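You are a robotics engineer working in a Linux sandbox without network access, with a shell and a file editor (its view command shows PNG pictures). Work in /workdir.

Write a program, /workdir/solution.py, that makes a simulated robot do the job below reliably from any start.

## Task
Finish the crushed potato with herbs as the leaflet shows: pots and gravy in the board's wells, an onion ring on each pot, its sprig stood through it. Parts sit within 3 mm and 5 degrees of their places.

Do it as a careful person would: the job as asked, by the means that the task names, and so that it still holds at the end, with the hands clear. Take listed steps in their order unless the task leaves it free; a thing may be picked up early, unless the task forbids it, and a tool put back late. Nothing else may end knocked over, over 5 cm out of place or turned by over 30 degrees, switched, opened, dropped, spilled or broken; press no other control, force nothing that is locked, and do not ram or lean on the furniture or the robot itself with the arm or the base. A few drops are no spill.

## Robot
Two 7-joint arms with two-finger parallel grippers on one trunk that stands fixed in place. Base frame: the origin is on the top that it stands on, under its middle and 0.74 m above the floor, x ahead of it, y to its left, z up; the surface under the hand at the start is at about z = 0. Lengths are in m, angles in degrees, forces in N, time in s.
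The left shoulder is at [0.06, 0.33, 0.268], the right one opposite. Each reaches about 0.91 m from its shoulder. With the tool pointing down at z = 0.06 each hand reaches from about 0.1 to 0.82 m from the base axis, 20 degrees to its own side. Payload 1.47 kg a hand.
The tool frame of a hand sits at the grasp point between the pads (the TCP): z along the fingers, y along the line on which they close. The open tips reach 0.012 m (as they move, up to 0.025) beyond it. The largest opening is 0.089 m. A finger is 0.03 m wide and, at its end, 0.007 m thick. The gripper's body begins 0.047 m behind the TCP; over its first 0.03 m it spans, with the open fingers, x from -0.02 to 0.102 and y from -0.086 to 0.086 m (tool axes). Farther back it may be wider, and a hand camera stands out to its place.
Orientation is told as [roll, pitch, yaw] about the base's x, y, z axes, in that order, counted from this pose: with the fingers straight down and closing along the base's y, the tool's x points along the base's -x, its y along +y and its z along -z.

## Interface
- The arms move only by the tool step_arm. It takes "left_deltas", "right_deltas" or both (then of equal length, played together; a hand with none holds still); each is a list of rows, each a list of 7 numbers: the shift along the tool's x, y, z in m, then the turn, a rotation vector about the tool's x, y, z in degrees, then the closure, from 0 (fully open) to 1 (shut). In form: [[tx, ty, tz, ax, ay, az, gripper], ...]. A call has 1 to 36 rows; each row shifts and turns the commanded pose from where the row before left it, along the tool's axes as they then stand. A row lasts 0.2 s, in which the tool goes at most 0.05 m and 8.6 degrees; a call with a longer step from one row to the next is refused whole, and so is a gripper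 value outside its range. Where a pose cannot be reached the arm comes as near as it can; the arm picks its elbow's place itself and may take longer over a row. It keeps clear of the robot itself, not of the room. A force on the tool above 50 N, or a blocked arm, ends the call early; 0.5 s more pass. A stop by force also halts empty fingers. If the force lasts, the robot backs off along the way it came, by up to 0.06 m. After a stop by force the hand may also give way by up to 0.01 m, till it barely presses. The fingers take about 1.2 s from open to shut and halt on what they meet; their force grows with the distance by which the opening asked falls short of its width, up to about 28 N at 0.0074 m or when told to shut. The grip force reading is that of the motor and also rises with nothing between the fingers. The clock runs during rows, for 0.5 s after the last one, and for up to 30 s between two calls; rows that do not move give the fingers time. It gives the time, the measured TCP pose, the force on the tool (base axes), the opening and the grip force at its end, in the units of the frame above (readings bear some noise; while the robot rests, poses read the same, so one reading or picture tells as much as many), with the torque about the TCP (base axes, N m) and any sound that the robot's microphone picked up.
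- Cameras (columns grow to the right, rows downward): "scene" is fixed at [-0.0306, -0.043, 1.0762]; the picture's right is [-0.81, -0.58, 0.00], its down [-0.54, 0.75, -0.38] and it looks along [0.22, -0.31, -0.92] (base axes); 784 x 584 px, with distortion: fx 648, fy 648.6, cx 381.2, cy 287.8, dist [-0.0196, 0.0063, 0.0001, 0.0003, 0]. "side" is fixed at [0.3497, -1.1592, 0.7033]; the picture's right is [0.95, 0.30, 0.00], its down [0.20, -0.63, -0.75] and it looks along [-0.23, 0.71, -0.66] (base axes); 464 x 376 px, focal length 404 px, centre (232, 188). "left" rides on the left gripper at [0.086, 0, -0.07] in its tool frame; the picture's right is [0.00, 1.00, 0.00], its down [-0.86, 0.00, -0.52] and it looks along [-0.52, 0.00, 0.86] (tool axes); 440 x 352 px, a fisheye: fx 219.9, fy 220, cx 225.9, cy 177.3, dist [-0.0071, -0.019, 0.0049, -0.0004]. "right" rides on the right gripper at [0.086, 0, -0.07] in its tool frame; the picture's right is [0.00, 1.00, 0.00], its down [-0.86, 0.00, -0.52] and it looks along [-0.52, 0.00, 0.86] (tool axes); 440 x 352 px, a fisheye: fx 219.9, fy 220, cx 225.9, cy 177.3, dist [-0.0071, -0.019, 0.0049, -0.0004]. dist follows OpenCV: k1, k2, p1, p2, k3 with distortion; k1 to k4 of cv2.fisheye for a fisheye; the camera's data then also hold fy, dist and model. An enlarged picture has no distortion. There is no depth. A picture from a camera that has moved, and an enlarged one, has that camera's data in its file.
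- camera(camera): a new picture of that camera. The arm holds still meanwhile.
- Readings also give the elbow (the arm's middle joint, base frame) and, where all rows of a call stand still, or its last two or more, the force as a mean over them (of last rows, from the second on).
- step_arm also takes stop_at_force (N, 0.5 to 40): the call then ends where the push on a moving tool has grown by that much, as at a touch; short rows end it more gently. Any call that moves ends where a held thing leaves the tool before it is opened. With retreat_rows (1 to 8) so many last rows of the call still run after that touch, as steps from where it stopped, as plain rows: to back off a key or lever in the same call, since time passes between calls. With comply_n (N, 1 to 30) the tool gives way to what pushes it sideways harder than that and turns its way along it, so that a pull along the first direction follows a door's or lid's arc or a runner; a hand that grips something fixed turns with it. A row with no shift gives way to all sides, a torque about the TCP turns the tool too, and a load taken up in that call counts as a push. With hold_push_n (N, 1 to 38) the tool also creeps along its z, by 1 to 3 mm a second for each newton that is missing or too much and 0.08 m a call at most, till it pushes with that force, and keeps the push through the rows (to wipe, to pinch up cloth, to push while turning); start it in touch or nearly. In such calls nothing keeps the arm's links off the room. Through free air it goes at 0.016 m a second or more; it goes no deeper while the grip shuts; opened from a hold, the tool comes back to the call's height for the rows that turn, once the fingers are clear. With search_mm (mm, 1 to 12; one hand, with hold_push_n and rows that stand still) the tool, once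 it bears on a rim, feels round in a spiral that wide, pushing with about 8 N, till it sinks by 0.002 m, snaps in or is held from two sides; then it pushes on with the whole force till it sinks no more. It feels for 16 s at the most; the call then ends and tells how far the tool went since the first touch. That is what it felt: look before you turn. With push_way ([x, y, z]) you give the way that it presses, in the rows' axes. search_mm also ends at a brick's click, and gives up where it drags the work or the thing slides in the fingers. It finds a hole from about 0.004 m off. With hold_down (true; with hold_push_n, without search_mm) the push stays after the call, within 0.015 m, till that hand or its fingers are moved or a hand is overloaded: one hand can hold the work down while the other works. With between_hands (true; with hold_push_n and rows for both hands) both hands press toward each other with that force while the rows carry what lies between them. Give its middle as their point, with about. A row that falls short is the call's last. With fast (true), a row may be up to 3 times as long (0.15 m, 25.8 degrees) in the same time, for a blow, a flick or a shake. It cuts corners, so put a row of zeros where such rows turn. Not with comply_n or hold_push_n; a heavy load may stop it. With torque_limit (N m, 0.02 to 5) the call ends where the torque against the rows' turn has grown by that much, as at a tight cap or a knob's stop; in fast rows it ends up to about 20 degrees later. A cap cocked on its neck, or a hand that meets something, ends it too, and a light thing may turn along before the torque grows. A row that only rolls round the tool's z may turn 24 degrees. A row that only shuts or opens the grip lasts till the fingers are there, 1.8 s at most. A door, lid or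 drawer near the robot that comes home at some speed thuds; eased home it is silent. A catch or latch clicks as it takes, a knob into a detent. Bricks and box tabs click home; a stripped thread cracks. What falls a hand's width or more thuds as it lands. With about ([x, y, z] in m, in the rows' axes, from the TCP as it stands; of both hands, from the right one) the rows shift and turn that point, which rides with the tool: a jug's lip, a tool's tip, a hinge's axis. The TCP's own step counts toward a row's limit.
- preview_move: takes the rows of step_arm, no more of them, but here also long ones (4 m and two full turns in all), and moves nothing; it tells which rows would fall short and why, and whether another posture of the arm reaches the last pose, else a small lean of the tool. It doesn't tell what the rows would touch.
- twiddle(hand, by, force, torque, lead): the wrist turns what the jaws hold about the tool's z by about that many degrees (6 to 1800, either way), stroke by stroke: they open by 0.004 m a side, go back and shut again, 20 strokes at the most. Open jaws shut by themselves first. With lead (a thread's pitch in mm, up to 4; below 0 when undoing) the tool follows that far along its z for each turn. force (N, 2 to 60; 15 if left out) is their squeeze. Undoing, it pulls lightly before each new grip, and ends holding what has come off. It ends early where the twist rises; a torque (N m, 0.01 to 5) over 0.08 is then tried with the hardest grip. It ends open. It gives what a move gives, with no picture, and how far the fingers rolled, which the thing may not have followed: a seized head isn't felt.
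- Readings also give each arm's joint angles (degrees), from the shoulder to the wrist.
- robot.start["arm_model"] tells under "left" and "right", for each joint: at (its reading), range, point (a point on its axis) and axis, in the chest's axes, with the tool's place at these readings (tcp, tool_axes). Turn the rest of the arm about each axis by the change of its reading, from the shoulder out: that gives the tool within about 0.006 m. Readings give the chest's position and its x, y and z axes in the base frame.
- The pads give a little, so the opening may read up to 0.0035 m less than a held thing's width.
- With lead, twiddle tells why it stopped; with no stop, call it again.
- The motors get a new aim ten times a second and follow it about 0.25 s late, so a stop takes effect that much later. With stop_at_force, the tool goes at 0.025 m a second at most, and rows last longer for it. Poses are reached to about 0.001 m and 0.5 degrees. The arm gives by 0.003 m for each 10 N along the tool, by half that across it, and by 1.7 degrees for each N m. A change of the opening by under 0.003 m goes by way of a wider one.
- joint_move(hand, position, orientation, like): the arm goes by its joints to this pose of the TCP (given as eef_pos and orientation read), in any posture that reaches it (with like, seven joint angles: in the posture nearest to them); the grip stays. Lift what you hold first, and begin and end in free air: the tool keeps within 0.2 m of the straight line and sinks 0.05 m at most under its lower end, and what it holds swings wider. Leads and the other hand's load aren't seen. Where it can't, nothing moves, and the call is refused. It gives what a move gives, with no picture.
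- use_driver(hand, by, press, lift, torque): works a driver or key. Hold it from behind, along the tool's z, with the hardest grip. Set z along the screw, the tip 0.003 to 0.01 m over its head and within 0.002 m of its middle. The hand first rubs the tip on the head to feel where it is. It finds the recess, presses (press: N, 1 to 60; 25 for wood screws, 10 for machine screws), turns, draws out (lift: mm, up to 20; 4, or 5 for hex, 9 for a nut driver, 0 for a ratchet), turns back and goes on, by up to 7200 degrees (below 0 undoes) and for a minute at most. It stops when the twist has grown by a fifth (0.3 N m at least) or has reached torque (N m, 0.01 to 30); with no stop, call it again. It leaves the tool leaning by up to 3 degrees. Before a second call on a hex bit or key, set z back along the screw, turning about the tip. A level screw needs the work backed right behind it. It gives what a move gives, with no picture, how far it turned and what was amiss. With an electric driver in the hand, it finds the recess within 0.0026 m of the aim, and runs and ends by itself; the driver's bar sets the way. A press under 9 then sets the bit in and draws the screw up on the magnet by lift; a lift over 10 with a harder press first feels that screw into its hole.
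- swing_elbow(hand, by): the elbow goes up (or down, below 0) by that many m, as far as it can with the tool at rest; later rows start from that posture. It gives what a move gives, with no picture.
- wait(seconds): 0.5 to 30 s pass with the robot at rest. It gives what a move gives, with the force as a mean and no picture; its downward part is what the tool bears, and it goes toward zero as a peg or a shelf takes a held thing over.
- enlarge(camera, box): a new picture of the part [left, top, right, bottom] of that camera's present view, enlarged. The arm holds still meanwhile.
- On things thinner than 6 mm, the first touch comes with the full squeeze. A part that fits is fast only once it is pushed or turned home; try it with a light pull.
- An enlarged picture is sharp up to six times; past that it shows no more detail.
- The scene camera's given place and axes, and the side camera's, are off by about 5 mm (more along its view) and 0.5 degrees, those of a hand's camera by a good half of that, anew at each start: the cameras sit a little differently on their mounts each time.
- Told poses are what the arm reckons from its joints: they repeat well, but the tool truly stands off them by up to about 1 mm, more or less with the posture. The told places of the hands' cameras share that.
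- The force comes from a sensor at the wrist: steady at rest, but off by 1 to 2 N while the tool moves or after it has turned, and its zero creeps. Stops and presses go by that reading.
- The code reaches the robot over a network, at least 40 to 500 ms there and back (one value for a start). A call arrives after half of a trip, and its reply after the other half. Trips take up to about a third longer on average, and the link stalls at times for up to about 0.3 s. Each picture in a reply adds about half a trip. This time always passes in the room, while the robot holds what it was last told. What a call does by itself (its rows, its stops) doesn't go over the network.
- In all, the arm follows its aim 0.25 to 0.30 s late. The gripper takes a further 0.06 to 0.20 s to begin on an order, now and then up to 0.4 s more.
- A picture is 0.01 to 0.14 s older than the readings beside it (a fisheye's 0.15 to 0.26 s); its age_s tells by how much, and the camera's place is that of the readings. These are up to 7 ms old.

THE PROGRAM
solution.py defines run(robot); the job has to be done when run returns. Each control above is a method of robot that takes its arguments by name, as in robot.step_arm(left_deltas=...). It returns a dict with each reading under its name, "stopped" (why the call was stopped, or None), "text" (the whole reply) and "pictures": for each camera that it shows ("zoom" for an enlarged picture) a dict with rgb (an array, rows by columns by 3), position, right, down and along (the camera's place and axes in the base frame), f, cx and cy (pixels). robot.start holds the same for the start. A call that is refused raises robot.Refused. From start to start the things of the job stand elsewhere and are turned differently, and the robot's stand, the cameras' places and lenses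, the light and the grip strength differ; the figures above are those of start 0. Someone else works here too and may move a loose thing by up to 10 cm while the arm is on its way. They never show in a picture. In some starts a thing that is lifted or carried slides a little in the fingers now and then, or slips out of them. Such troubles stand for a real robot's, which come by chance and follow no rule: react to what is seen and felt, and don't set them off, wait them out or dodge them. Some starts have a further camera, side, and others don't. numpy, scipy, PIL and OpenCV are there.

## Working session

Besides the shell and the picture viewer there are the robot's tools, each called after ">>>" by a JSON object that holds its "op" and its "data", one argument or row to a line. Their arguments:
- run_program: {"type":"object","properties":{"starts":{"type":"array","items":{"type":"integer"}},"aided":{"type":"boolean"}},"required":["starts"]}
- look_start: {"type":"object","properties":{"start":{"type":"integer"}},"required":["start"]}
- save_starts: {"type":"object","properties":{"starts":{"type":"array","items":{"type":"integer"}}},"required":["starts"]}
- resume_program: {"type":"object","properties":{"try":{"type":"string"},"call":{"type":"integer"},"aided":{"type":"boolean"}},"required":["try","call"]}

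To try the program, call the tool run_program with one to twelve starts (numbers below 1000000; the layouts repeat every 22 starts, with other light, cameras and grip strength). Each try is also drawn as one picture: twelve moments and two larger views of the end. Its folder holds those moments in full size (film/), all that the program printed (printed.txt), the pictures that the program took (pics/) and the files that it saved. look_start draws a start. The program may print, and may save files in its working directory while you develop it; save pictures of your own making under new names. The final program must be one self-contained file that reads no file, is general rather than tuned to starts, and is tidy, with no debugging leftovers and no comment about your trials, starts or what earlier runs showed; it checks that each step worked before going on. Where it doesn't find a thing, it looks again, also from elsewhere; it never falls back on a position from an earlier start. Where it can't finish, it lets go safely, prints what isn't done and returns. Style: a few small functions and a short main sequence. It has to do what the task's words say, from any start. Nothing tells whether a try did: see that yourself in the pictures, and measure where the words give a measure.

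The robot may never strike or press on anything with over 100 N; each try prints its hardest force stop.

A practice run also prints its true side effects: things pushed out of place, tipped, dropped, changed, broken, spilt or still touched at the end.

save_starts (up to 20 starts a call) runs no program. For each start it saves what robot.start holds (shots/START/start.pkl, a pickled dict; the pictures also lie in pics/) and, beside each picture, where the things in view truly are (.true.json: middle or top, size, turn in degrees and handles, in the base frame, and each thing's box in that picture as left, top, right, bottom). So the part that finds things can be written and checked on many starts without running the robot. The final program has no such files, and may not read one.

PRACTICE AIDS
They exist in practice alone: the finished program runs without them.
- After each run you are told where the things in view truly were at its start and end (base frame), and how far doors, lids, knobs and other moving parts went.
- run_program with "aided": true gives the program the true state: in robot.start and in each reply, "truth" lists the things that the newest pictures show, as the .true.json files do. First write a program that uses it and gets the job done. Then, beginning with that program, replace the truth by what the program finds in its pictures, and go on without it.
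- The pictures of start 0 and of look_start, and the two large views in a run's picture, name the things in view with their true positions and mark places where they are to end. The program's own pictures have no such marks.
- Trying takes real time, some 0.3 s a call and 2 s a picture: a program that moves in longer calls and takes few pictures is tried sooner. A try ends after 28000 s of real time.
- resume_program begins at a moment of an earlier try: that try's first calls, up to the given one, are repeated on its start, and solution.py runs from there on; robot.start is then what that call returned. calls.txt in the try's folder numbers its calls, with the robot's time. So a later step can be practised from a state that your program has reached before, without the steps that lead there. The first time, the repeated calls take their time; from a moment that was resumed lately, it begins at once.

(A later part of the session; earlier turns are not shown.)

```bash
cd /workdir && cat src/d_view.py src/e_fit.py
```

```text
# ---------------------------------------------------------------- pictures

class View:
    """A picture, the camera's pose, and balls for whatever may stand in the line of sight."""

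    def __init__(self, picture, pose, slack=.0007):
        self.picture, self.pose, self.eye, self.screen = picture, pose, pose[:3, 3], np.zeros((0, 4))
        self.slip, self.slack = np.zeros(2), slack  # its known shift in pixels, and the doubt left in metres

    def project(self, points):
        p, d = self.picture, (points - self.eye) @ self.pose[:3, :3]
        if p.get("model") == "fisheye":
            angle = np.minimum(np.arctan2(norm(d[..., :2])[..., None], d[..., 2:]), 1.6)
            flat = unit(d[..., :2]) * angle * np.polyval([*p["dist"][::-1], 1], angle ** 2)
        else:
            flat = d[..., :2] / np.maximum(d[..., 2:], 1e-3)
        return flat * [p["f"], p.get("fy", p["f"])] + [p["cx"] - .5, p["cy"] - .5] + self.slip

    def shows(self, points):
        size = np.array(self.picture["rgb"].shape[1::-1])
        inside = (abs(self.project(points) - size / 2) < size / 2 - 5).all(1)
        return inside & (unit(points - self.eye) @ self.pose[:3, 2] > .52) & ~hidden(self.eye, points, self.screen)

    @cached_property
    def slopes(self):
        """For twelve directions, how fast the colour changes and how much that is like an edge (0 to 1)."""
        tone = np.log(cv2.GaussianBlur(self.picture["rgb"].astype("f4"), (0, 0), 1) + 20)
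        tone += 1.5 * (tone - tone.mean(2, keepdims=True))
        dy, dx = np.gradient(tone, axis=(0, 1))
        slope = np.array([norm(x * dx + y * dy) for x, y, _ in circle(1, 0, 24)[:12].tolist()])
        return slope, slope / (slope + np.roll(slope, 6, 0) + 2 * np.median(slope) + .003)


def hidden(eye, points, screen):
    """Which points have one of the balls between them and the eye."""
    to_ball = screen[:, :3] - eye
    along = unit(points - eye) @ to_ball.T
    miss = (to_ball ** 2).sum(1) - along ** 2
    return ((miss < screen[:, 3] ** 2) & (along > .04) & (along < norm(points - eye)[:, None] - .004)).any(1)


# ---------------------------------------------------------------- measuring

SEEN = .45  # share of its outline that must show for a thing to count as seen


def outline(edges, eye):
    """The points of these edges that show from the eye, and their tangents."""
    points, tangent, out, radius, low, high = np.split(np.vstack(edges), [3, 6, 9, 10, 11], 1)
    across = unit(np.cross(tangent, eye - points))
    facing = (np.cross(across, tangent) * out).sum(1, keepdims=True)
    points = points + radius * across * np.sign((across * out).sum(1, keepdims=True))
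    return np.stack([points, points + .0005 * tangent])[:, ((facing >= low) & (facing <= high))[:, 0]]


def trace(view, pose, line):
    """An outline's pixels, their normals, and the nearest of the twelve directions."""
    pixels, ahead = view.project(apply(pose, line))
    normals = unit(ahead - pixels)[:, ::-1] * [1, -1]
    return pixels, normals, np.rint(bearing(normals) / 15).astype(int) % 12


def slide_search(view, poses, line, pivot, span):
    """For each pose, the best score of its outline when slid over the picture, and that slide."""
    step = int(span / 11) + 1
    slides = lattice(*[np.arange(-11, 12) * step] * 2).astype(int)
    maps = np.array([cv2.dilate(m, np.ones((step + 1 | 1,) * 2)) for m in view.slopes[1]])
    maps = np.pad(maps, [(0, 0), (1, 1), (1, 1)])
    home = view.project(apply(poses[0], pivot))
    for pose in poses:
        pixels, _, way = trace(view, pose, line[:, ::1 + len(line[0]) // 120])
        back = home - view.project(apply(pose, pivot))
        u, v = np.clip(np.rint(pixels + back + 1).astype(int) + slides[:, None], 0, np.array(maps.shape[:0:-1]) - 1).T
        scores = maps[way[:, None], v, u].mean(0) - .1 * (norm(slides) / span) ** 2
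        yield scores.max(), *(back + slides[scores.argmax()])


def nearest_edges(view, pose, line, span):
    """How many pixels along its normal each point of an outline has to go to an edge, and how clear that is."""
    pixels, normals, way = trace(view, pose, line)
    steps = np.arange(-int(2 * span) - 2, int(2 * span) + 3)
    u, v = (pixels + steps[:, None, None] * normals).T
    slope, clear = (map_coordinates(m, [way[:, None] + 0 * u, v, u], order=1) for m in view.slopes)
    before, here, after = slope[:, :-2], slope[:, 1:-1], slope[:, 2:]
    clear = clear[:, 1:-1] * (here > before) * (here >= after)
    exact = steps[1:-1] + (after - before) / np.maximum(4 * here - 2 * before - 2 * after, 1e-6)
    best = np.arange(len(u)), (clear ** 2 / (1 + (steps[1:-1] / span) ** 2)).argmax(1)
    return exact[best], clear[best]


def fit(views, kind, pose, frame, doubt, screen=np.zeros((0, 4)), floor=-1):
    """The pose at which a thing's outline lies on the views' edges, and the share of it that does.

    doubt tells how far the thing may be off along and about the axes of the frame.
    Nothing shows behind the screen or below the floor; the share is NaN if that leaves nothing to see.
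    Each view may be shifted by its slack, and keeps that shift if the fit is good.
    """
    def moved(x):
        size = np.diag(1 + x[6] * kind.stretch * np.array([1, 1, 1, 0]))
        return frame @ shift(x[:3] * doubt[:3]) @ twist(x[3:6] * doubt[3:]) @ size @ between(frame, pose)

    def visible(view, T):
        line = outline(kind.edges, apply(np.linalg.inv(T), view.eye))
        points = apply(T, line[0])
        return line[:, view.shows(points) & (points[:, 2] > floor) & ~hidden(view.eye, points, screen)]

    views = [view for view in views if len(visible(view, pose)[0]) > 15]
    if not views:
        return pose, np.nan
    lines, slips = [visible(view, pose) for view in views], np.array([view.slip for view in views])
    scales = np.array([view.picture["f"] / ((frame[:3, 3] - view.eye) @ view.pose[:3, 2]) for view in views])
    slacks = np.array([[view.slack] for view in views]) * scales[:, None]

    tries = np.r_[np.zeros((1, 7)), np.random.default_rng(0).normal(size=(120, 7))]
    found = np.array([list(slide_search(view, list(map(moved, tries)), line, between(pose, frame)[:3, 3],
                                        2.5 * (max(doubt[:3]) + view.slack) * scale))
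                      for view, line, scale in zip(views, lines, scales)])
    best = (found[..., 0].mean(0) - .004 * (tries ** 2).sum(1)).argmax()
    x = np.r_[tries[best], (found[:, best, 1:] / slacks).ravel()]

    for span in (5, 4, 3, 2, 2, 1.5, 1.5, 1.5):
        A, b, hits = [np.eye(len(x))], [-x], []
        for i, view in enumerate(views):
            view.slip = slips[i] + x[7 + 2 * i:9 + 2 * i] * slacks[i]
            line, noise = visible(view, moved(x)), np.hypot(.5, kind.rough * scales[i])
            pixels, normals, _ = trace(view, moved(x), line)
            miss, clear = nearest_edges(view, moved(x), line, span * noise)
            J = np.zeros((len(miss), len(x)))
            J[:, 7 + 2 * i:9 + 2 * i] = normals * slacks[i]
            for k, dx in enumerate(np.eye(7) * 1e-3):
                J[:, k] = ((view.project(apply(moved(x[:7] + dx), line[0])) - pixels) * normals).sum(1) * 1e3
            weight = .5 * clear / np.hypot(noise, 2 * miss ** 2 / (span * noise) / span)
            A.append(J * weight[:, None])
            b.append(miss * weight)
            hits.extend((abs(miss) < 1.5 * noise) & (clear > .5))
        x = x + np.linalg.lstsq(np.vstack(A), np.concatenate(b), rcond=None)[0]

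    share = sum(hits) / max(len(hits), 20) * (abs(x).max() < 4.5)
    for view, slip in zip(views, slips):
        view.slip, view.slack = (view.slip, .0002) if share > SEEN else (slip, view.slack)
    return moved(np.r_[x[:6], 0]), share
```

```bash
cd /workdir && cat src/f_arm.py src/g_plan.py
```

```text
# ---------------------------------------------------------------- one arm

class Arm:
    def __init__(self, robot, hand):
        self.robot, self.hand, self.side = robot, hand, 1 if hand == "left" else -1
        self.closure, self.mount, self.shunned = 0., MOUNT, []
        self.errand = self.load = None  # the move that it is on, and the balls of what it holds
        self.read(robot.start)
        self.offset = (self.tool @ MOUNT)[:3, 3] - robot.camera(camera=hand)["pictures"][hand]["position"]

    def read(self, reply):
        """Keep the readings of a reply and tell why the call stopped, if it did."""
        roll, pitch, yaw = reply[self.hand + "_orientation"]
        self.tool = shift(reply[self.hand + "_eef_pos"]) @ turn(2, yaw) @ turn(1, pitch) @ turn(0, roll) @ turn(1, 180)
        self.joints = np.array(reply[self.hand + "_joint angles"])
        self.opening = reply[self.hand + "_grip_width"]
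        return reply["stopped"]

    def play(self, rows, **options):
        for i in range(0, len(rows), 36):
            deltas = [[*map(float, row), self.closure] for row in rows[i:i + 36]]
            stopped = self.read(self.robot.step_arm(**{self.hand + "_deltas": deltas}, **options))
            if stopped:
                return stopped

    def glide(self, goal, touch=None):
        """Go in a straight line; with touch (N), slowly and only until something is met."""
        step = between(self.tool, goal)
        n = int(max(norm(step[:3, 3]) / (.003 if touch else .02), norm(spin(step)) / 5)) + 1
        rows = [np.r_[step[:3, 3] @ twist(spin(step) * i / n)[:3, :3], spin(step)] / n for i in range(n)]
        return self.play(rows, **({"stop_at_force": touch} if touch else {}))

    def go(self, goal):
        stopped = self.glide(goal)
        if stopped or norm((goal - self.tool)[:3, 3]) > .004 or norm(spin(between(goal, self.tool))) > 2:
            raise Setback(stopped or f"the {self.hand} arm fell short")

    def rise(self, height):
        self.glide(shift(height * Z) @ self.tool)

    def grip(self, opening):
        self.closure = float(1 - opening / OPEN)
        self.play(np.zeros((2, 6)))

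    def swing(self, joints, halvings=2):
        """Go to a posture by the joints, in halves where it is refused as a whole; tell what stopped it."""
        goal = forward(self.side, joints)[0]
        angles = Rotation.from_matrix((goal @ turn(1, 180))[:3, :3]).as_euler("xyz", degrees=True)
        try:
            return self.read(self.robot.joint_move(hand=self.hand, position=goal[:3, 3].tolist(),
                                                   orientation=angles.tolist(), like=joints.tolist()))
        except self.robot.Refused as why:
            if not halvings:
                return str(why)
        return self.swing((self.joints + joints) / 2, halvings - 1) or self.swing(joints, halvings - 1)

    def shape(self, joints=None, opening=None):
        """The tool's pose and balls round the fingers, the hand, its load and the links, in this order."""
        tool, links = forward(self.side, self.joints if joints is None else joints)
        hand = hand_balls(self.opening if opening is None else opening)
        return tool, np.r_[apply(tool, hand if self.load is None else np.r_[hand, self.load]), links]

    def calibrate(self, views):
        """Find how the camera really sits on the hand from its open fingers, and correct the views."""
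        own = [View(view.picture, MOUNT, slack=1e-5) for view in views]
        error, share = fit(own, FINGERS, np.eye(4), np.eye(4), np.array([.003, .003, .004, .3, .3, .3]))
        before, self.mount = self.mount, between(error, MOUNT) if share > SEEN else self.mount
        for view in views:
            view.pose[:] = view.pose @ between(before, self.mount)

    def view(self, points=None):
        """A picture from the hand's camera, enlarged round the points if any are given."""
        picture = self.robot.start["pictures"][self.hand]
        if points is None:
            picture = self.robot.camera(camera=self.hand)["pictures"][self.hand]
        else:
            size = np.array(picture["rgb"].shape[1::-1])
            pixels = View(picture, self.tool @ self.mount).project(points)
            corners = np.clip(pixels.min(0) - 18, 0, size - 30), np.clip(pixels.max(0) + 18, 30, size)
            picture = self.robot.enlarge(camera=self.hand, box=np.ravel(corners).astype(int).tolist())["pictures"]["zoom"]
        told = shift(picture["position"] + self.offset)
        told[:3, :3] = np.c_[picture["right"], picture["down"], picture["along"]]
        return View(picture, told @ between(MOUNT, self.mount))


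# ---------------------------------------------------------------- planning

HOVER, SLACK, AWKWARD = .07, .016, 5.5
FINGER_BALLS, LINK_BALLS = 18, 12
FRINGE = [0, 0, 0, .003]  # closes the gaps between a hand's balls to sight


class Cell:
    """The two arms, the pose of every thing as last seen, and the parts seen to sit right."""

    def __init__(self, robot):
        self.arms, self.poses, self.done = [Arm(robot, "left"), Arm(robot, "right")], {}, set()
        self.random = np.random.default_rng(0)

    def other(self, arm):
        return self.arms[arm is self.arms[0]]

    def place(self, name):
        return self.poses[BASE[name]] @ shift(SEAT[name])

    def is_placed(self, name):
        """Whether the part was last known to stand at its place, however exactly."""
        return name in self.done or ({name, BASE[name]} <= set(self.poses) and lean(self.poses[name]) < 35
                                     and norm((self.poses[name] - self.place(name))[:3, 3]) < .012)

    def bodies(self, *but):
        return np.vstack([TRUNK, KEEP_OUT] + [apply(T, KINDS[n].body) for n, T in self.poses.items() if n not in but])

    def obstacles(self, arm, *but, parked=False):
        """The things, the other arm with the berth it needs, and whatever may stand beside the job."""
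        other = np.r_[self.other(arm).shape(PARKED if parked else None)[1], TRUNK[TRUNK[:, 1] * arm.side < -.1]]
        ys = [T[1, 3] for T in self.poses.values()] or [-1, 1]
        beyond = np.r_[min(ys) - np.arange(.36, 1, .12), max(ys) + np.arange(.36, 1, .12)]
        return np.r_[self.bodies(*but), other[other[:, 2] > .04] + [0, 0, 0, .035],
                     balls(lattice(np.arange(0, .7, .12), beyond, [.1]), .14)]


def clearance(shape, obstacles):
    """Room between an arm's balls and the obstacles, the table, the wall and its own upper arm."""
    hand, upper, fore = np.split(shape, [-LINK_BALLS, 3 - LINK_BALLS])
    moving = np.r_[hand, fore]
    return min(gap(moving, obstacles), gap(hand, upper),
               (moving[:, 2] - moving[:, 3]).min(), FARTHEST - (moving[:, 0] + moving[:, 3]).max())


def crowding(arm, joints, opening, obstacles, room):
    """What it costs to come this near to the obstacles; the fingertips may come nearer than the rest."""
    fingers, rest = np.split(arm.shape(joints, opening)[1], [FINGER_BALLS])
    near, far = gap(fingers, obstacles), clearance(rest, obstacles)
    if near < room - .004 or far < room or (fingers[:, 2] < fingers[:, 3]).any():
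        return np.inf
    return 200 * max(0, .005 - near) + 2500 * max(0, .03 - far) ** 2


def reach(arm, tool, opening, obstacles, room=.005):
    """The cost and joint angles of the easiest posture that is clear at this tool pose."""
    q = postures(arm.side, tool)
    for joints in q[np.argsort(strain(q))[:2]]:
        cost = strain(joints) + crowding(arm, joints, opening, obstacles, room)
        if cost < np.inf:
            return cost + 2 * sum(abs(joints - failed).max() < 25 for failed in arm.shunned), joints
    return np.inf, None


def reach_down(arm, tool, opening, obstacles):
    """The cost of coming straight down to this tool pose, and the posture from which to begin."""
    cost, low = reach(arm, tool, opening, obstacles)
    q = postures(arm.side, shift(HOVER * Z) @ tool) if cost < np.inf else []
    if not len(q):
        return np.inf, None
    extra = (norm(q - low) / 70) ** 2 + strain(q) / 4 + ((180 - lean(tool)) / 50) ** 2
    high = q[extra.argmin()]
    return cost + extra.min() + crowding(arm, high, opening, obstacles, .005) / 2, high


def waypoints(arm, a, b):
    """Postures round the way from a to b: the tool higher or aside, the arm drawn up, or the joints out of step."""
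    first, last = arm.shape(a)[0], arm.shape(b)[0]
    for share, lift in lattice([0, .3, .7, 1], [0, .04, .11, .22]):
        tool = shift(share * (last - first)[:3, 3] + lift * Z) @ first @ twist(share * spin(between(first, last)))
        out = (tool[:3, 3] - shoulder(arm.side)) * [1, 1, 0]
        for aside in (0 * X, .2 * unit(out) - .6 * out, .1 * X, -.1 * X, .1 * Y, -.1 * Y):
            options = postures(arm.side, shift(aside) @ tool)
            if len(options):
                yield options[(norm(options - a - share * (b - a)) + 30 * strain(options)).argmin()]
    for share, back, bend in lattice([0, .5, 1], [-15, -45], [130, 100]):
        for end in (a, b):
            yield np.r_[a[0] + share * (b - a)[0], back, 0, bend, end[4:]]
    for shares in np.random.default_rng(0).random((80, 8)):
        joints = a + shares[:7] * (b - a)
        joints[1] += shares[7] * (-50 - joints[1])
        yield joints


def route(arm, goal, obstacles, level, berth=.02):
    """Postures that lead clear of everything to the goal; with level, without tipping the load further."""
    nodes = np.array([arm.joints, goal, PARKED, *waypoints(arm, arm.joints, goal)])
    tools, shapes = zip(*map(arm.shape, nodes))
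    room = np.array([clearance(shape, obstacles) - .003 for shape in shapes[:2]])

    def clear(q):
        tool, shape = arm.shape(q)
        return (clearance(shape, obstacles) > min(berth, *(room + abs(q - nodes[:2]).max(1) / 2500))
                and tool[2, :3] @ tools[0][2, :3] >= np.cos(np.radians(level)))

    usable, heights = np.array([clear(q) for q in nodes]), np.array(tools)[:, 2, 3]
    costs = (25 + cdist(nodes, nodes) + 400 * np.maximum.outer(heights, heights)) * np.outer(usable, usable)
    for _ in range(600):
        toward_goal = shortest_path(costs, indices=1, return_predecessors=True)[1]
        path = [0]
        while toward_goal[path[-1]] >= 0:
            i, j = path[-1], toward_goal[path[-1]]
            if not all(map(clear, np.linspace(nodes[i], nodes[j], int(norm(nodes[i] - nodes[j]) / 3) + 2))):
                costs[i, j] = costs[j, i] = 0
                costs[[k for k in (i, j) if k > 1]] *= 1.1
                break
            path.append(j)
        if path[-1] == 1:
            return nodes[path[1:]]
    if berth > .01:
        return route(arm, goal, obstacles, level, berth / 2)
    raise Setback(f"no clear way for the {arm.hand} arm")


def legs(arm, a, b):
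    """Stops between two postures, so close that the tool goes nearly straight and a load tips little."""
    track = np.array([forward(arm.side, q)[0][:3] for q in np.linspace(a, b, 9)])
    bulge = abs(track - np.linspace(track[0], track[-1], 9))[..., 3]
    gentle = arm.closure < 1 or (track[:, 2, :3] @ track[0, 2, :3]).min() > np.cos(np.radians(20))
    if gentle and (bulge < [.08, .08, .025]).all() and abs(a - b)[:6].max() < 80:
        return [b]
    return legs(arm, a, (a + b) / 2) + legs(arm, (a + b) / 2, b)


def travel(cell, arm, goal, *but, level=180):
    if abs(goal - arm.joints).max() < 3:
        return
    arm.shunned.append(goal)
    for stop in route(arm, goal, cell.obstacles(arm, *but), level):
        for joints in legs(arm, arm.joints, stop):
            stopped = arm.swing(joints)
            if stopped or abs(arm.shape()[1] - arm.shape(joints)[1]).max() > .08:
                raise Setback(stopped or f"the {arm.hand} arm took another posture")
    arm.shunned.pop()


def park(cell, arm):
    if norm(arm.tool[:3, 3] - arm.shape(PARKED)[0][:3, 3]) > .02:
        travel(cell, arm, PARKED)


def grasps(kind, pose):
    """Tool poses in the part's frame that hold it as it lies, each with a penalty."""
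    options = lattice(np.arange(0, 360, 15), np.arange(-40, 41, 10), [0, 1] if kind is RING else [0])
    if lean(pose) > 35:
        options = lattice(bearing(pose[2]) + np.array([0, 180, -15, 15, 165, 195]), np.arange(-150, 151, 7.5), [0, 1])
    for roll, tilt, scant in options:
        grasp = shift(kind.hold * Z) @ attitude(roll, tilt)
        up = (pose @ grasp)[2]
        pitch = np.degrees(np.arctan2(up[0], -up[2]))
        inward, below = .015 * max(0, 1 - abs(pitch) / 40), kind.below
        if scant:
            inward, below = (inward + .008, below) if kind is RING else (inward, below / 2)
        if abs(pitch) < (35 if scant and kind is RING else 62):
            low_side = -1 if pitch > 0 else 1
            corner = np.array([.015 * low_side, 0, fingertip(kind.width)])
            contact = corner + apply(turn(1, -pitch), [-low_side * inward, 0, -below])
            yield 1.5 * scant + 6 * abs(up[1]) + (kind is RING) * (pitch / 22) ** 2, grasp @ shift(-contact)


@dataclass
class Move:
    """How to bring a part to a pose: the arm, its grasp, and the postures above both ends."""
    name: str
    cost: float = np.inf
    arm: Arm = None
    grasp: np.ndarray = None
    pick: np.ndarray = None
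    place: np.ndarray = None
    goal: np.ndarray = None
    final: bool = True


COST = attrgetter("cost")


def pickups(cell, name, pose, limit=np.inf):
    """The ways to take the part up from this pose, cheapest first."""
    kind, moves = KINDS[name], []
    options = sorted(grasps(kind, pose), key=itemgetter(0))
    for arm in cell.arms:
        obstacles = cell.obstacles(arm, name, kind is RING and BASE[name], parked=True)
        for penalty, grasp in options:
            if penalty < limit:
                cost, joints = reach_down(arm, pose @ grasp, kind.width + SLACK, obstacles)
                moves.append(Move(name, cost + penalty, arm, grasp, joints))
    return sorted(moves, key=COST)


def plan(cell, name, moves, goal):
    """The cheapest of these pickups together with a way to put the part down at the goal."""
    kind, best, known = KINDS[name], Move(name), {}
    free = not kind.keyed and lean(goal) < 35
    obstacles = {arm: cell.obstacles(arm, name, kind is RING and BASE[name], parked=True) for arm in cell.arms}
    for move in moves:
        if move.cost >= best.cost:
            break
        key = move.arm, *move.grasp[2 if free else slice(3), :3].round(3).ravel()
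        if key not in known:
            known[key] = min((reach_down(move.arm, goal @ yaw @ move.grasp, kind.width + SLACK, obstacles[move.arm])
                              for yaw in turn(2, np.arange(0, 360 if free else 1, 15))), key=itemgetter(0))
        if move.cost + known[key][0] < best.cost:
            best = replace(move, cost=move.cost + known[key][0], place=known[key][1], goal=goal)
    return best


def free_spots(cell, name):
    """A few spots on the top, well apart, that have room round them and are near the part."""
    bodies, here = cell.bodies(name), cell.poses[name][:3, 3]
    spots = lattice(np.arange(.14, .5, .03), cell.poses["leaflet"][1, 3] + np.arange(-.36, .4, .03), [0])
    spots = spots[apply(np.linalg.inv(cell.poses["leaflet"]), spots)[:, 1] < 0]
    room = (cdist(spots + .03 * Z, bodies[:, :3]) - bodies[:, 3]).min(1)
    for _ in range(5):
        best = np.argmax(np.minimum(room, .1) - .08 * norm(spots - here) - (room < .05))
        if room[best] >= .05:
            yield shift(spots[best])
        room[norm(spots - spots[best]) < .15] = -1


def stopover(cell, name, moves):
    """A move to a free spot from which the part's place is easy to reach, at the cost of both."""
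    kind, bodies, best = KINDS[name], cell.bodies(name), Move(name)
    rests = turn(2, [bearing(cell.place(name)[:, 0])])
    if kind in SPRIGS:
        rests = (shift(kind.width / 2 * Z) @ turn(2, np.arange(0, 360, 60)) @ turn(1, 90)
                 @ turn(2, 180 - bearing(cell.poses[name][2])) @ shift(-kind.hold * Z))
    for spot in free_spots(cell, name):
        for rest in spot @ rests:
            move = plan(cell, name, moves[:40], rest) if gap(apply(rest, kind.body), bodies) > .02 else Move(name)
            if move.cost + 2 < best.cost:
                move.cost += 1 + min(50, plan(cell, name, pickups(cell, name, rest, limit=1), cell.place(name)).cost)
                best = min(best, move, key=COST)
    return replace(best, final=False)


def choose_move(cell, name, direct=False):
    moves = pickups(cell, name, cell.poses[name])
    move = plan(cell, name, moves, cell.place(name))
    if move.cost > AWKWARD and not direct:
        move = min(move, stopover(cell, name, moves), key=COST)
    return move


def viewpoint(cell, arm, points, dislike, but):
    """A clear posture from which the camera sees the points; dislike rates the direction to the camera."""
    aims = [(0, -.12, .19), (0, -.12, .27), (-.7, -.15, .23), (.7, -.15, .23), (0, -.5, .23),
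            (-.7, -.15, .34), (.7, -.15, .34), (0, -.5, .34)]
    options = []
    for heading, tilt in lattice(np.arange(0, 360, 20), [-40, -20, 0, 20, 45]):
        for right, down, distance in aims:
            lens = attitude(heading, tilt) @ MOUNT
            sight = lens[:3, :3] @ unit(np.array([right, down, 1]))
            tool = shift(points.mean(0) - distance * sight - lens[:3, 3]) @ attitude(heading, tilt)
            options.append((dislike(-sight) + 12 * distance, tool))
    obstacles, screen = cell.obstacles(arm), np.r_[cell.bodies(*but), cell.other(arm).shape()[1] + FRINGE]
    least, best = np.inf, None
    for penalty, tool in sorted(options, key=itemgetter(0)):
        if penalty > least:
            break
        cost, joints = reach(arm, tool, arm.opening, obstacles, room=.025)
        if cost < np.inf:
            cost += penalty + abs(joints - arm.joints)[:6].max() / 100
            cost += 10 * hidden((tool @ MOUNT)[:3, 3], points, screen).mean()
            if cost < least:
                least, best = cost, joints
    if best is None:
        raise Setback("no place to look from")
    return best
```

```bash
cd /workdir && cat src/h_look.py src/i_survey.py
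```

```text
# ---------------------------------------------------------------- looking

LEVEL = np.array([.002, .002, .0003, .1, .1, .3])  # the doubt about a thing that stands flat


def extent(cell, name):
    return apply(cell.poses[name], KINDS[name].body)


def round_seat(cell, name):
    return apply(cell.place(name), [[0, 0, .02, .034]])


def snap(cell, arm, bodies):
    """An enlarged view of these balls from where the arm stands."""
    view = arm.view(np.vstack([bodies[:, :3] + bodies[:, 3:] * d for d in np.r_[np.eye(3), -np.eye(3)]]))
    view.screen = np.vstack([apply(a.tool, hand_balls(a.opening)[:-4] + FRINGE) for a in cell.arms])
    return view


def measure(cell, name, views, doubt, frame=None, held=False):
    """Correct a thing's pose from these views if it is seen; tell what share of its outline is."""
    kind, pose = KINDS[name], cell.poses[name]
    screen = [extent(cell, other) for other in cell.poses if other not in (name, "leaflet")]
    screen.append(apply(pose, kind.body[-2:]) if kind in SPRIGS else TRUNK)
    in_hole = not held and lean(pose) < 35 and pose[2, 3] > .003
    pose, share = fit(views, kind, pose, pose @ shift(kind.hold / 2 * Z) if frame is None else frame,
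                      np.array(doubt), np.vstack(screen), pose[2, 3] + kind.sunk if in_hole else -1)
    if share > SEEN:
        cell.poses[name] = pose
    return share


def go_to_see(cell, arm, name, slant, before=None):
    """Bring the camera to a slant above a thing, and well to the side of an earlier view."""
    kind, pose = KINDS[name], cell.poses[name]
    points = apply(pose, kind.body[3:8, :3] if kind in SPRIGS else circle(.012, kind.hold, 8))

    def dislike(direction):
        cost = ((np.degrees(np.arccos(direction[2])) - slant) / 12) ** 2
        if before:
            a, b = (unit(np.cross(pose[:3, 2], d)) for d in (direction, before.eye - points.mean(0)))
            cost += 5 * (a @ b) ** 4
        return cost

    travel(cell, arm, viewpoint(cell, arm, points, dislike, [name, BASE[name], *RINGS]))


def two_views(cell, arm, name, bodies, before=None):
    slant = 60 if KINDS[name] in SPRIGS and lean(cell.poses[name]) < 35 else 26
    views = [before]
    for _ in range(2):
        go_to_see(cell, arm, name, slant, views[-1])
        views.append(snap(cell, arm, bodies))
    return views[1:]


def gauge_stem(cell, name, views):
    """A planted stem tips about the middle of its hole, so its offset above the ring tells its lean."""
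    place = cell.poses[name] = cell.place(name)
    if not [measure(cell, name, views, [.0004, .0004, .0002, tip, tip, .01], place @ shift(BORE / 2 * Z))
            for tip in (4, 1.5)][-1] > SEEN:
        raise Setback(f"the {name} does not stand in its pot")


def gauge(cell, name, views):
    kind, pose = KINDS[name], cell.poses[name]
    if kind not in SPRIGS:
        doubts = [[.004, .004, .002, 7, 7, .01], [.001, .001, .001, 1, 1, 100 if kind.keyed else .01]]
    elif lean(pose) < 35:
        doubts = [[.003, .003, .0002, 1.5, 1.5, .01]]
    else:
        mosaic, crown = Mosaic(views), apply(pose, LOOKS[name].middle)
        cell.poses[name] = max((mosaic.match(LOOKS[name], *crown, tilt) for tilt in (90, 120)), key=itemgetter(1))[0]
        doubts = [[.003, .003, .005, 5, 5, .01], [.002, .002, .002, 2, 2, .01]]
    if not [measure(cell, name, views, doubt) for doubt in doubts][-1] > SEEN:
        raise Setback(f"the {name} is not where it was")
    pose = cell.poses[name]
    if kind not in SPRIGS and lean(pose) < 4:
        cell.poses[name] = shift(-pose[2, 3] * (pose[2, 3] < .0025) * Z) @ pointed(pose, Z)


def inspect(cell, arm, name):
    """Measure a part from two sides; where it is at its place, measure it against what it sits on."""
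    kind, pose, bodies = KINDS[name], cell.poses[name], extent(cell, name)
    at_place = cell.is_placed(name)
    if at_place:
        bodies = np.r_[round_seat(cell, name), bodies[:7] if kind in SPRIGS else bodies]
    elif lean(pose) > 35:
        bodies = balls(apply(pose, kind.hold * Z) + circle(kind.hold, 0, 12), .003)
    park(cell, cell.other(arm))
    views = two_views(cell, arm, name, bodies)
    if at_place and not measure(cell, BASE[name], views, LEVEL, cell.place(name)) > SEEN:
        raise Setback(f"the {BASE[name]} is not where it was")
    (gauge_stem if at_place and kind in SPRIGS else gauge)(cell, name, views)


def recheck(cell, arm, name):
    if measure(cell, name, [snap(cell, arm, extent(cell, name))], [.0007, .0007, .0003, .3, .3, .5]) < .7 * SEEN:
        raise Setback(f"the {name} has been moved")


def sight_in_hand(cell, arm, name, watched, looseness):
    """Measure the held part and its seat in one frame; if watched, with the other hand's camera too."""
    bodies = extent(cell, name), round_seat(cell, name)
    part, seat = (snap(cell, arm, each) for each in bodies)
    part.slack = seat.slack = .0002
    views = [part] if measure(cell, BASE[name], [seat], LEVEL, cell.place(name)) > SEEN else []
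    if watched or not views:
        with suppress(Setback):
            others = two_views(cell, cell.other(arm), name, np.vstack(bodies), part)
            if measure(cell, BASE[name], others, LEVEL / (10 if views else 1), cell.place(name)) > SEEN:
                views += others
                measure(cell, "board", others, LEVEL, cell.place(name))
    grip = shift(apply(cell.poses[name], KINDS[name].hold * Z)) @ turn(2, bearing(arm.tool[:, 1]) - 90)
    return measure(cell, name, views, looseness * np.array([.0015, .0005, .002, 2, 4, 2]), grip, held=True) > SEEN


def seated(cell, name, share):
    """Whether a part, as last measured, is within this share of the tolerances."""
    kind, error = KINDS[name], between(cell.place(name), cell.poses[name])
    middle = (kind.body[:, 2] + kind.body[:, 3]).max() / 2 * Z
    offset = (apply(error, middle) - middle) * [1, 1, .5]
    angle = norm(spin(error)) if kind.keyed else lean(error)
    return norm(offset) < share * (.0024 if kind is RING else .003) and angle < share * 4.6


# ---------------------------------------------------------------- finding

PITCH, CORNER, SIZE = .004, np.array([-.15, -1]), np.array([198, 500])
GRID = np.c_[CORNER + PITCH * lattice(*map(range, SIZE)), np.zeros(SIZE.prod())].reshape(*SIZE, 3)

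# Bounds on brightness, red against green and green against blue, as logarithms relative to the bare top.
COLOURS = {"potato": (-.45, .25, -.01, .13, .16, .45), "wood": (-.8, -.12, .12, .33, .17, .5),
           "brown": (-1.25, -.7, .2, .45, .24, .6), "paper": (-.3, .3, -.06, .08, -.04, .12),
           "red": (-1.8, -.5, .25, 1, -.04, .2), "black": (-1.7, -.6, -.04, .16, -.06, .11),
           "gravy": [(-2.5, -.9, .35, 1.4, .04, .38), (-1.3, 0, .035, .45, -.04, .16)],  # dull or glaring
           "blue": (-1.4, -.4, -.25, .03, -.4, -.07),
           "green": (-2.2, -.4, -.7, -.1, .52, 1.2), "grey-green": (-2.2, -.6, -.6, .02, .12, .55),
           "pale green": (-1.6, 0, -.5, -.025, .07, .9), "purple": (-2.5, -.8, .14, 1, -.7, -.06),
           "pale purple": (-2.2, -.25, .06, 1, -.6, .01)}


@dataclass
class Looks:
    """How a thing looks from afar: a patch of colour, and marks (colour, weight, points) round it."""
    colour: str
    middle: np.ndarray
    radius: float
    rests: list  # how it may stand or lie: (top of what bears it, height of the patch, tilt)
    marks: list


def patch(colour, length, width, height):
    inside = lattice(np.linspace(-1, 1, 12), np.linspace(-1, 1, 5), [1])
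    border = inside[abs(inside[:, :2]).max(1) == 1]
    return Looks(colour, height * Z, length / 3, [(0, height, 0)],
                 [(colour, 1, inside * [length / 2 - .004, width / 2 - .004, height]),
                  (colour, -.7, border * [length / 2 + .008, width / 2 + .008, height])])


def disc(colour, radii, height, floors, weight, *marks):
    return Looks(colour, height * Z, radii[-1], [(top, floor + height, 0) for top, floor in floors],
                 [(colour, weight, np.vstack([circle(r, height, 12) for r in radii])),
                  (colour, -weight, circle(radii[-1] + .011, height, 16)), *marks])


def herb(colour, weight, stem, kind):
    crown, low = kind.body[-4:, :3], kind.width / 2
    middle = crown.mean(0)
    leaves = np.vstack([circle(low / 3, z, 4) for z in np.linspace(crown[0, 2] - .004, crown[-1, 2] + .004, 5)])
    rests = [(top, top + low, tilt) for top in (.002, .03, .069) for tilt in (90, 120)]
    return Looks(colour, middle, .014, rests + [(.028, middle[2] + .006, 0), (.069, middle[2] + .038, 0)],
                 [(colour, weight, leaves), (colour, -weight, circle(.03, middle[2], 8)), (stem, .6, kind.body[:7, :3])])


ABOVE = patch("brown", .137, .045, 0).marks  # the leaflet's picture of the board from above
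ON_SHEET = turn(0, 60) @ shift([.1265, .0635, 0])
FLOORS = (0, 0), (.03, .018), (.03, .03)  # on the top, in a well, on the board
LOOKS = {"board": patch("wood", .36, .12, .03),
         "leaflet": Looks("brown", ON_SHEET[:3, 3], .04, [(0, ON_SHEET[2, 3], 0)],
                          [("brown", .7, apply(ON_SHEET, ABOVE[0][2])), ("paper", .3, apply(ON_SHEET, ABOVE[1][2])),
                           ("brown", .3, apply(ON_SHEET, ABOVE[0][2] / 2 - .152 * X))]),
         "stand": patch("wood", .17, .05, .028),
         "slate": patch("black", .2, .075, .005),
         **{colour + " pot": disc("potato", (.012, .021), .043, FLOORS, .4, ("black", -1, circle(.018, .043, 12)),
                                  (colour, .6, circle(.026, .018, 16)), (colour, .6, circle(.027, .033, 16)))
            for colour in ("red", "blue", "black")},
         "gravy": disc("gravy", (.005, .012), .058, FLOORS, 1.2),
         **{name: disc("wood", (.0145,), .009, [(0, .002), (.063, .063)], 1.6, ("wood", -.8, circle(.003, .009, 4)))
            for name in RINGS},
         "parsley": herb("green", 2, "pale green", PARSLEY),
         "rosemary": herb("grey-green", 1.3, "pale green", ROSEMARY),
         "basil": herb("purple", 1.3, "pale purple", BASIL)}
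MIMICS = {"red pot": "gravy", "parsley": "grey-green"}  # what shows in the colour of a thing sought later


def grid_cell(points):
    return np.rint((points[..., :2] - CORNER) / PITCH).astype(int)


def colour_maps(view, top):
    """How much each pixel is of each colour; top holds points that mostly lie on the bare top."""
    rgb = cv2.GaussianBlur(view.picture["rgb"].astype("f4"), (0, 0), .6)
    white = rgb[tuple(view.project(top).astype(int).T[::-1])]
    white = np.median(white[white[:, 2] >= np.median(white[:, 2])], 0)
    r, g, b = np.log((rgb / white + .12) / 1.12).transpose(2, 0, 1)
    features, sharpness = np.array([g, g, r - g, r - g, g - b, g - b]), np.float32([[[5, -5, 16, -16, 16, -16]]]).T
    depths = {name: ((features - np.float32(bounds).reshape(-1, 6, 1, 1)) * sharpness).min(1).max(0)
              for name, bounds in COLOURS.items()}
    return {name: np.clip(.5 + depth, 0, 1) for name, depth in depths.items()}


class Mosaic:
    """Wide views taken together."""

    def __init__(self, views):
        weights = np.array([[view.shows(row + .02 * Z) / norm(row - view.eye) ** 2 for row in GRID] for view in views])
        self.maps = [colour_maps(view, GRID[w > w.max() / 2] + .02 * Z) for view, w in zip(views, weights)]
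        self.views, self.weights = views, weights / (weights.sum(0) + 2)

    def share(self, colour, points):
        """The share of the views that see this colour at each point, the nearer ones counting more."""
        total, cells = np.zeros(points.shape[:-1]), np.clip(grid_cell(points), 0, SIZE - 1)
        for view, weight, maps in zip(self.views, self.weights[:, cells[..., 0], cells[..., 1]], self.maps):
            pixels = view.project(points[weight > 0])
            total[weight > 0] += weight[weight > 0] * map_coordinates(maps[colour], pixels.T[::-1], order=1)
        return total

    def erase(self, colour, bodies):
        for view, maps in zip(self.views, self.maps):
            for *centre, r in bodies[view.shows(bodies[:, :3])]:
                size = 3 + int(view.picture["f"] * r / norm(centre - view.eye))
                cv2.circle(maps[colour], view.project(centre).astype(int).tolist(), size, 0, -1)

    def spots(self, looks, taken, middle):
        """Patches that may be the thing: not far aside from the middle, and beside or on what is taken."""
        tops = np.zeros(SIZE)
        for ball in sorted(taken, key=lambda ball: ball[2:].sum()):
            cv2.circle(tops, grid_cell(ball)[::-1].tolist(), int(ball[3] / PITCH + 3), ball[2:].sum(), -1)
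        for top, height, tilt in looks.rests:
            layer, possible = np.zeros(SIZE), (abs(tops - top) < .008) & (abs(GRID[..., 1] - middle) < .63)
            layer[possible] = self.share(looks.colour, GRID[possible] + height * Z)
            blob = np.subtract(*(cv2.GaussianBlur(layer, (0, 0), k * looks.radius / PITCH) for k in (.8, 1.6)))
            for _ in range(4):
                spot = GRID.reshape(-1, 3)[blob.argmax()]
                yield blob.max(), *spot[:2], height, tilt
                blob[norm(GRID - spot) < 2 * looks.radius] = -1

    def match(self, looks, x, y, height, tilt):
        """The pose near this spot at which the marks agree best with the views, and its score."""
        best, steps = np.array([0, 0, 0, tilt]), np.array([looks.radius / 4, looks.radius / 4, 10, 12])
        for turns in (18, 2, 2, 2, 2):
            tilts = (-1, 0, 1) if tilt and turns < 18 else [0]
            tries = best + steps * lattice(range(-2, 3), range(-2, 3), range(-turns, turns + 1), tilts)
            poses = turn(1, tries[:, 3]) @ shift(-looks.middle)
            poses[:, :2, 3] += tries[:, :2]
            poses = shift([x, y, height]) @ turn(2, tries[:, 2]) @ poses
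            scores = sum(weight * self.share(colour, np.einsum("nij,mj->nmi", poses[:, :3], balls(points, 1))).mean(1)
                         for colour, weight, points in looks.marks)
            best, steps = tries[scores.argmax()], steps / 2
        return poses[scores.argmax()], scores.max() - .002 * tilt


def orient_board(views, pose, before):
    """The wells tell the board's two ends apart; once known, it is not taken to have turned right round."""
    ends = [T for T in pose @ turn(2, [0, 180]) if before is None or T[:, 0] @ before[:, 0] >= 0]
    views = sorted(views, key=lambda view: norm(view.eye - pose[:3, 3]))[:5]
    fits = [(*fit(views, BOARD, T, T, 2 * LEVEL), T) for T in ends]
    fitted, share, rough = max(fits, key=itemgetter(1))
    return fitted if share > SEEN else rough


def find_all(cell, views):
    """Replace the poses by those that these wide views show.

    Parts in their places hide each other, so they go with what they sit on until seen elsewhere or from nearby.
    """
    placed = [name for name in PARTS if cell.is_placed(name)]
    mosaic, before, cell.poses = Mosaic(views), cell.poses.get("board"), {}
    for name, looks in sorted(LOOKS.items(), key=lambda item: item[0] in placed):
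        if name not in cell.done:
            taken = [ball for other in cell.poses if other != name for ball in extent(cell, other)]
            middle = np.mean([T[1, 3] for n, T in cell.poses.items() if n in ("board", "leaflet")] or [0])
            spots = sorted(mosaic.spots(looks, taken, middle))[-7:]
            pose, score = max((mosaic.match(looks, *spot[1:]) for spot in spots), key=itemgetter(1))
            if score > .42:
                cell.poses[name] = orient_board(views, pose, before) if name == "board" else pose
        if name == "board" and name in cell.poses:
            for part in placed:
                cell.poses[part] = cell.place(part)
        for other in MIMICS.keys() & cell.poses:
            mosaic.erase(MIMICS[other], extent(cell, other))


def overview(cell, arm):
    """Wide views of the arm's half of the top, from other places each time."""
    park(cell, cell.other(arm))
    arm.grip(OPEN)
    views = []
    for station in [(.03, .64, 100), (.33, .66, 45), (.34, .43, 0), (.34, .2, 0), (.25, .04, -45)]:
        x, y, heading = station + cell.random.uniform(-1, 1, 3) * [.025, .03, 8]
        q = postures(arm.side, shift([x, arm.side * y, .3]) @ attitude(arm.side * heading, 10))
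        with suppress(Setback):
            travel(cell, arm, q[strain(q).argmin()])
            views.append(arm.view())
            views[-1].screen = np.r_[TRUNK, arm.shape()[1], cell.other(arm).shape()[1]] + FRINGE
    arm.calibrate(views)
    return views


def survey(cell):
    """Find all things, looking again while one is missing."""
    views = []
    for _ in range(2):
        views += [view for arm in cell.arms for view in overview(cell, arm)]
        find_all(cell, views)
        missing = [name for name in LOOKS if name not in cell.poses]
        if not missing:
            return
    if set(missing) - {"slate"}:
        raise Setback("not found: " + ", ".join(missing))
```

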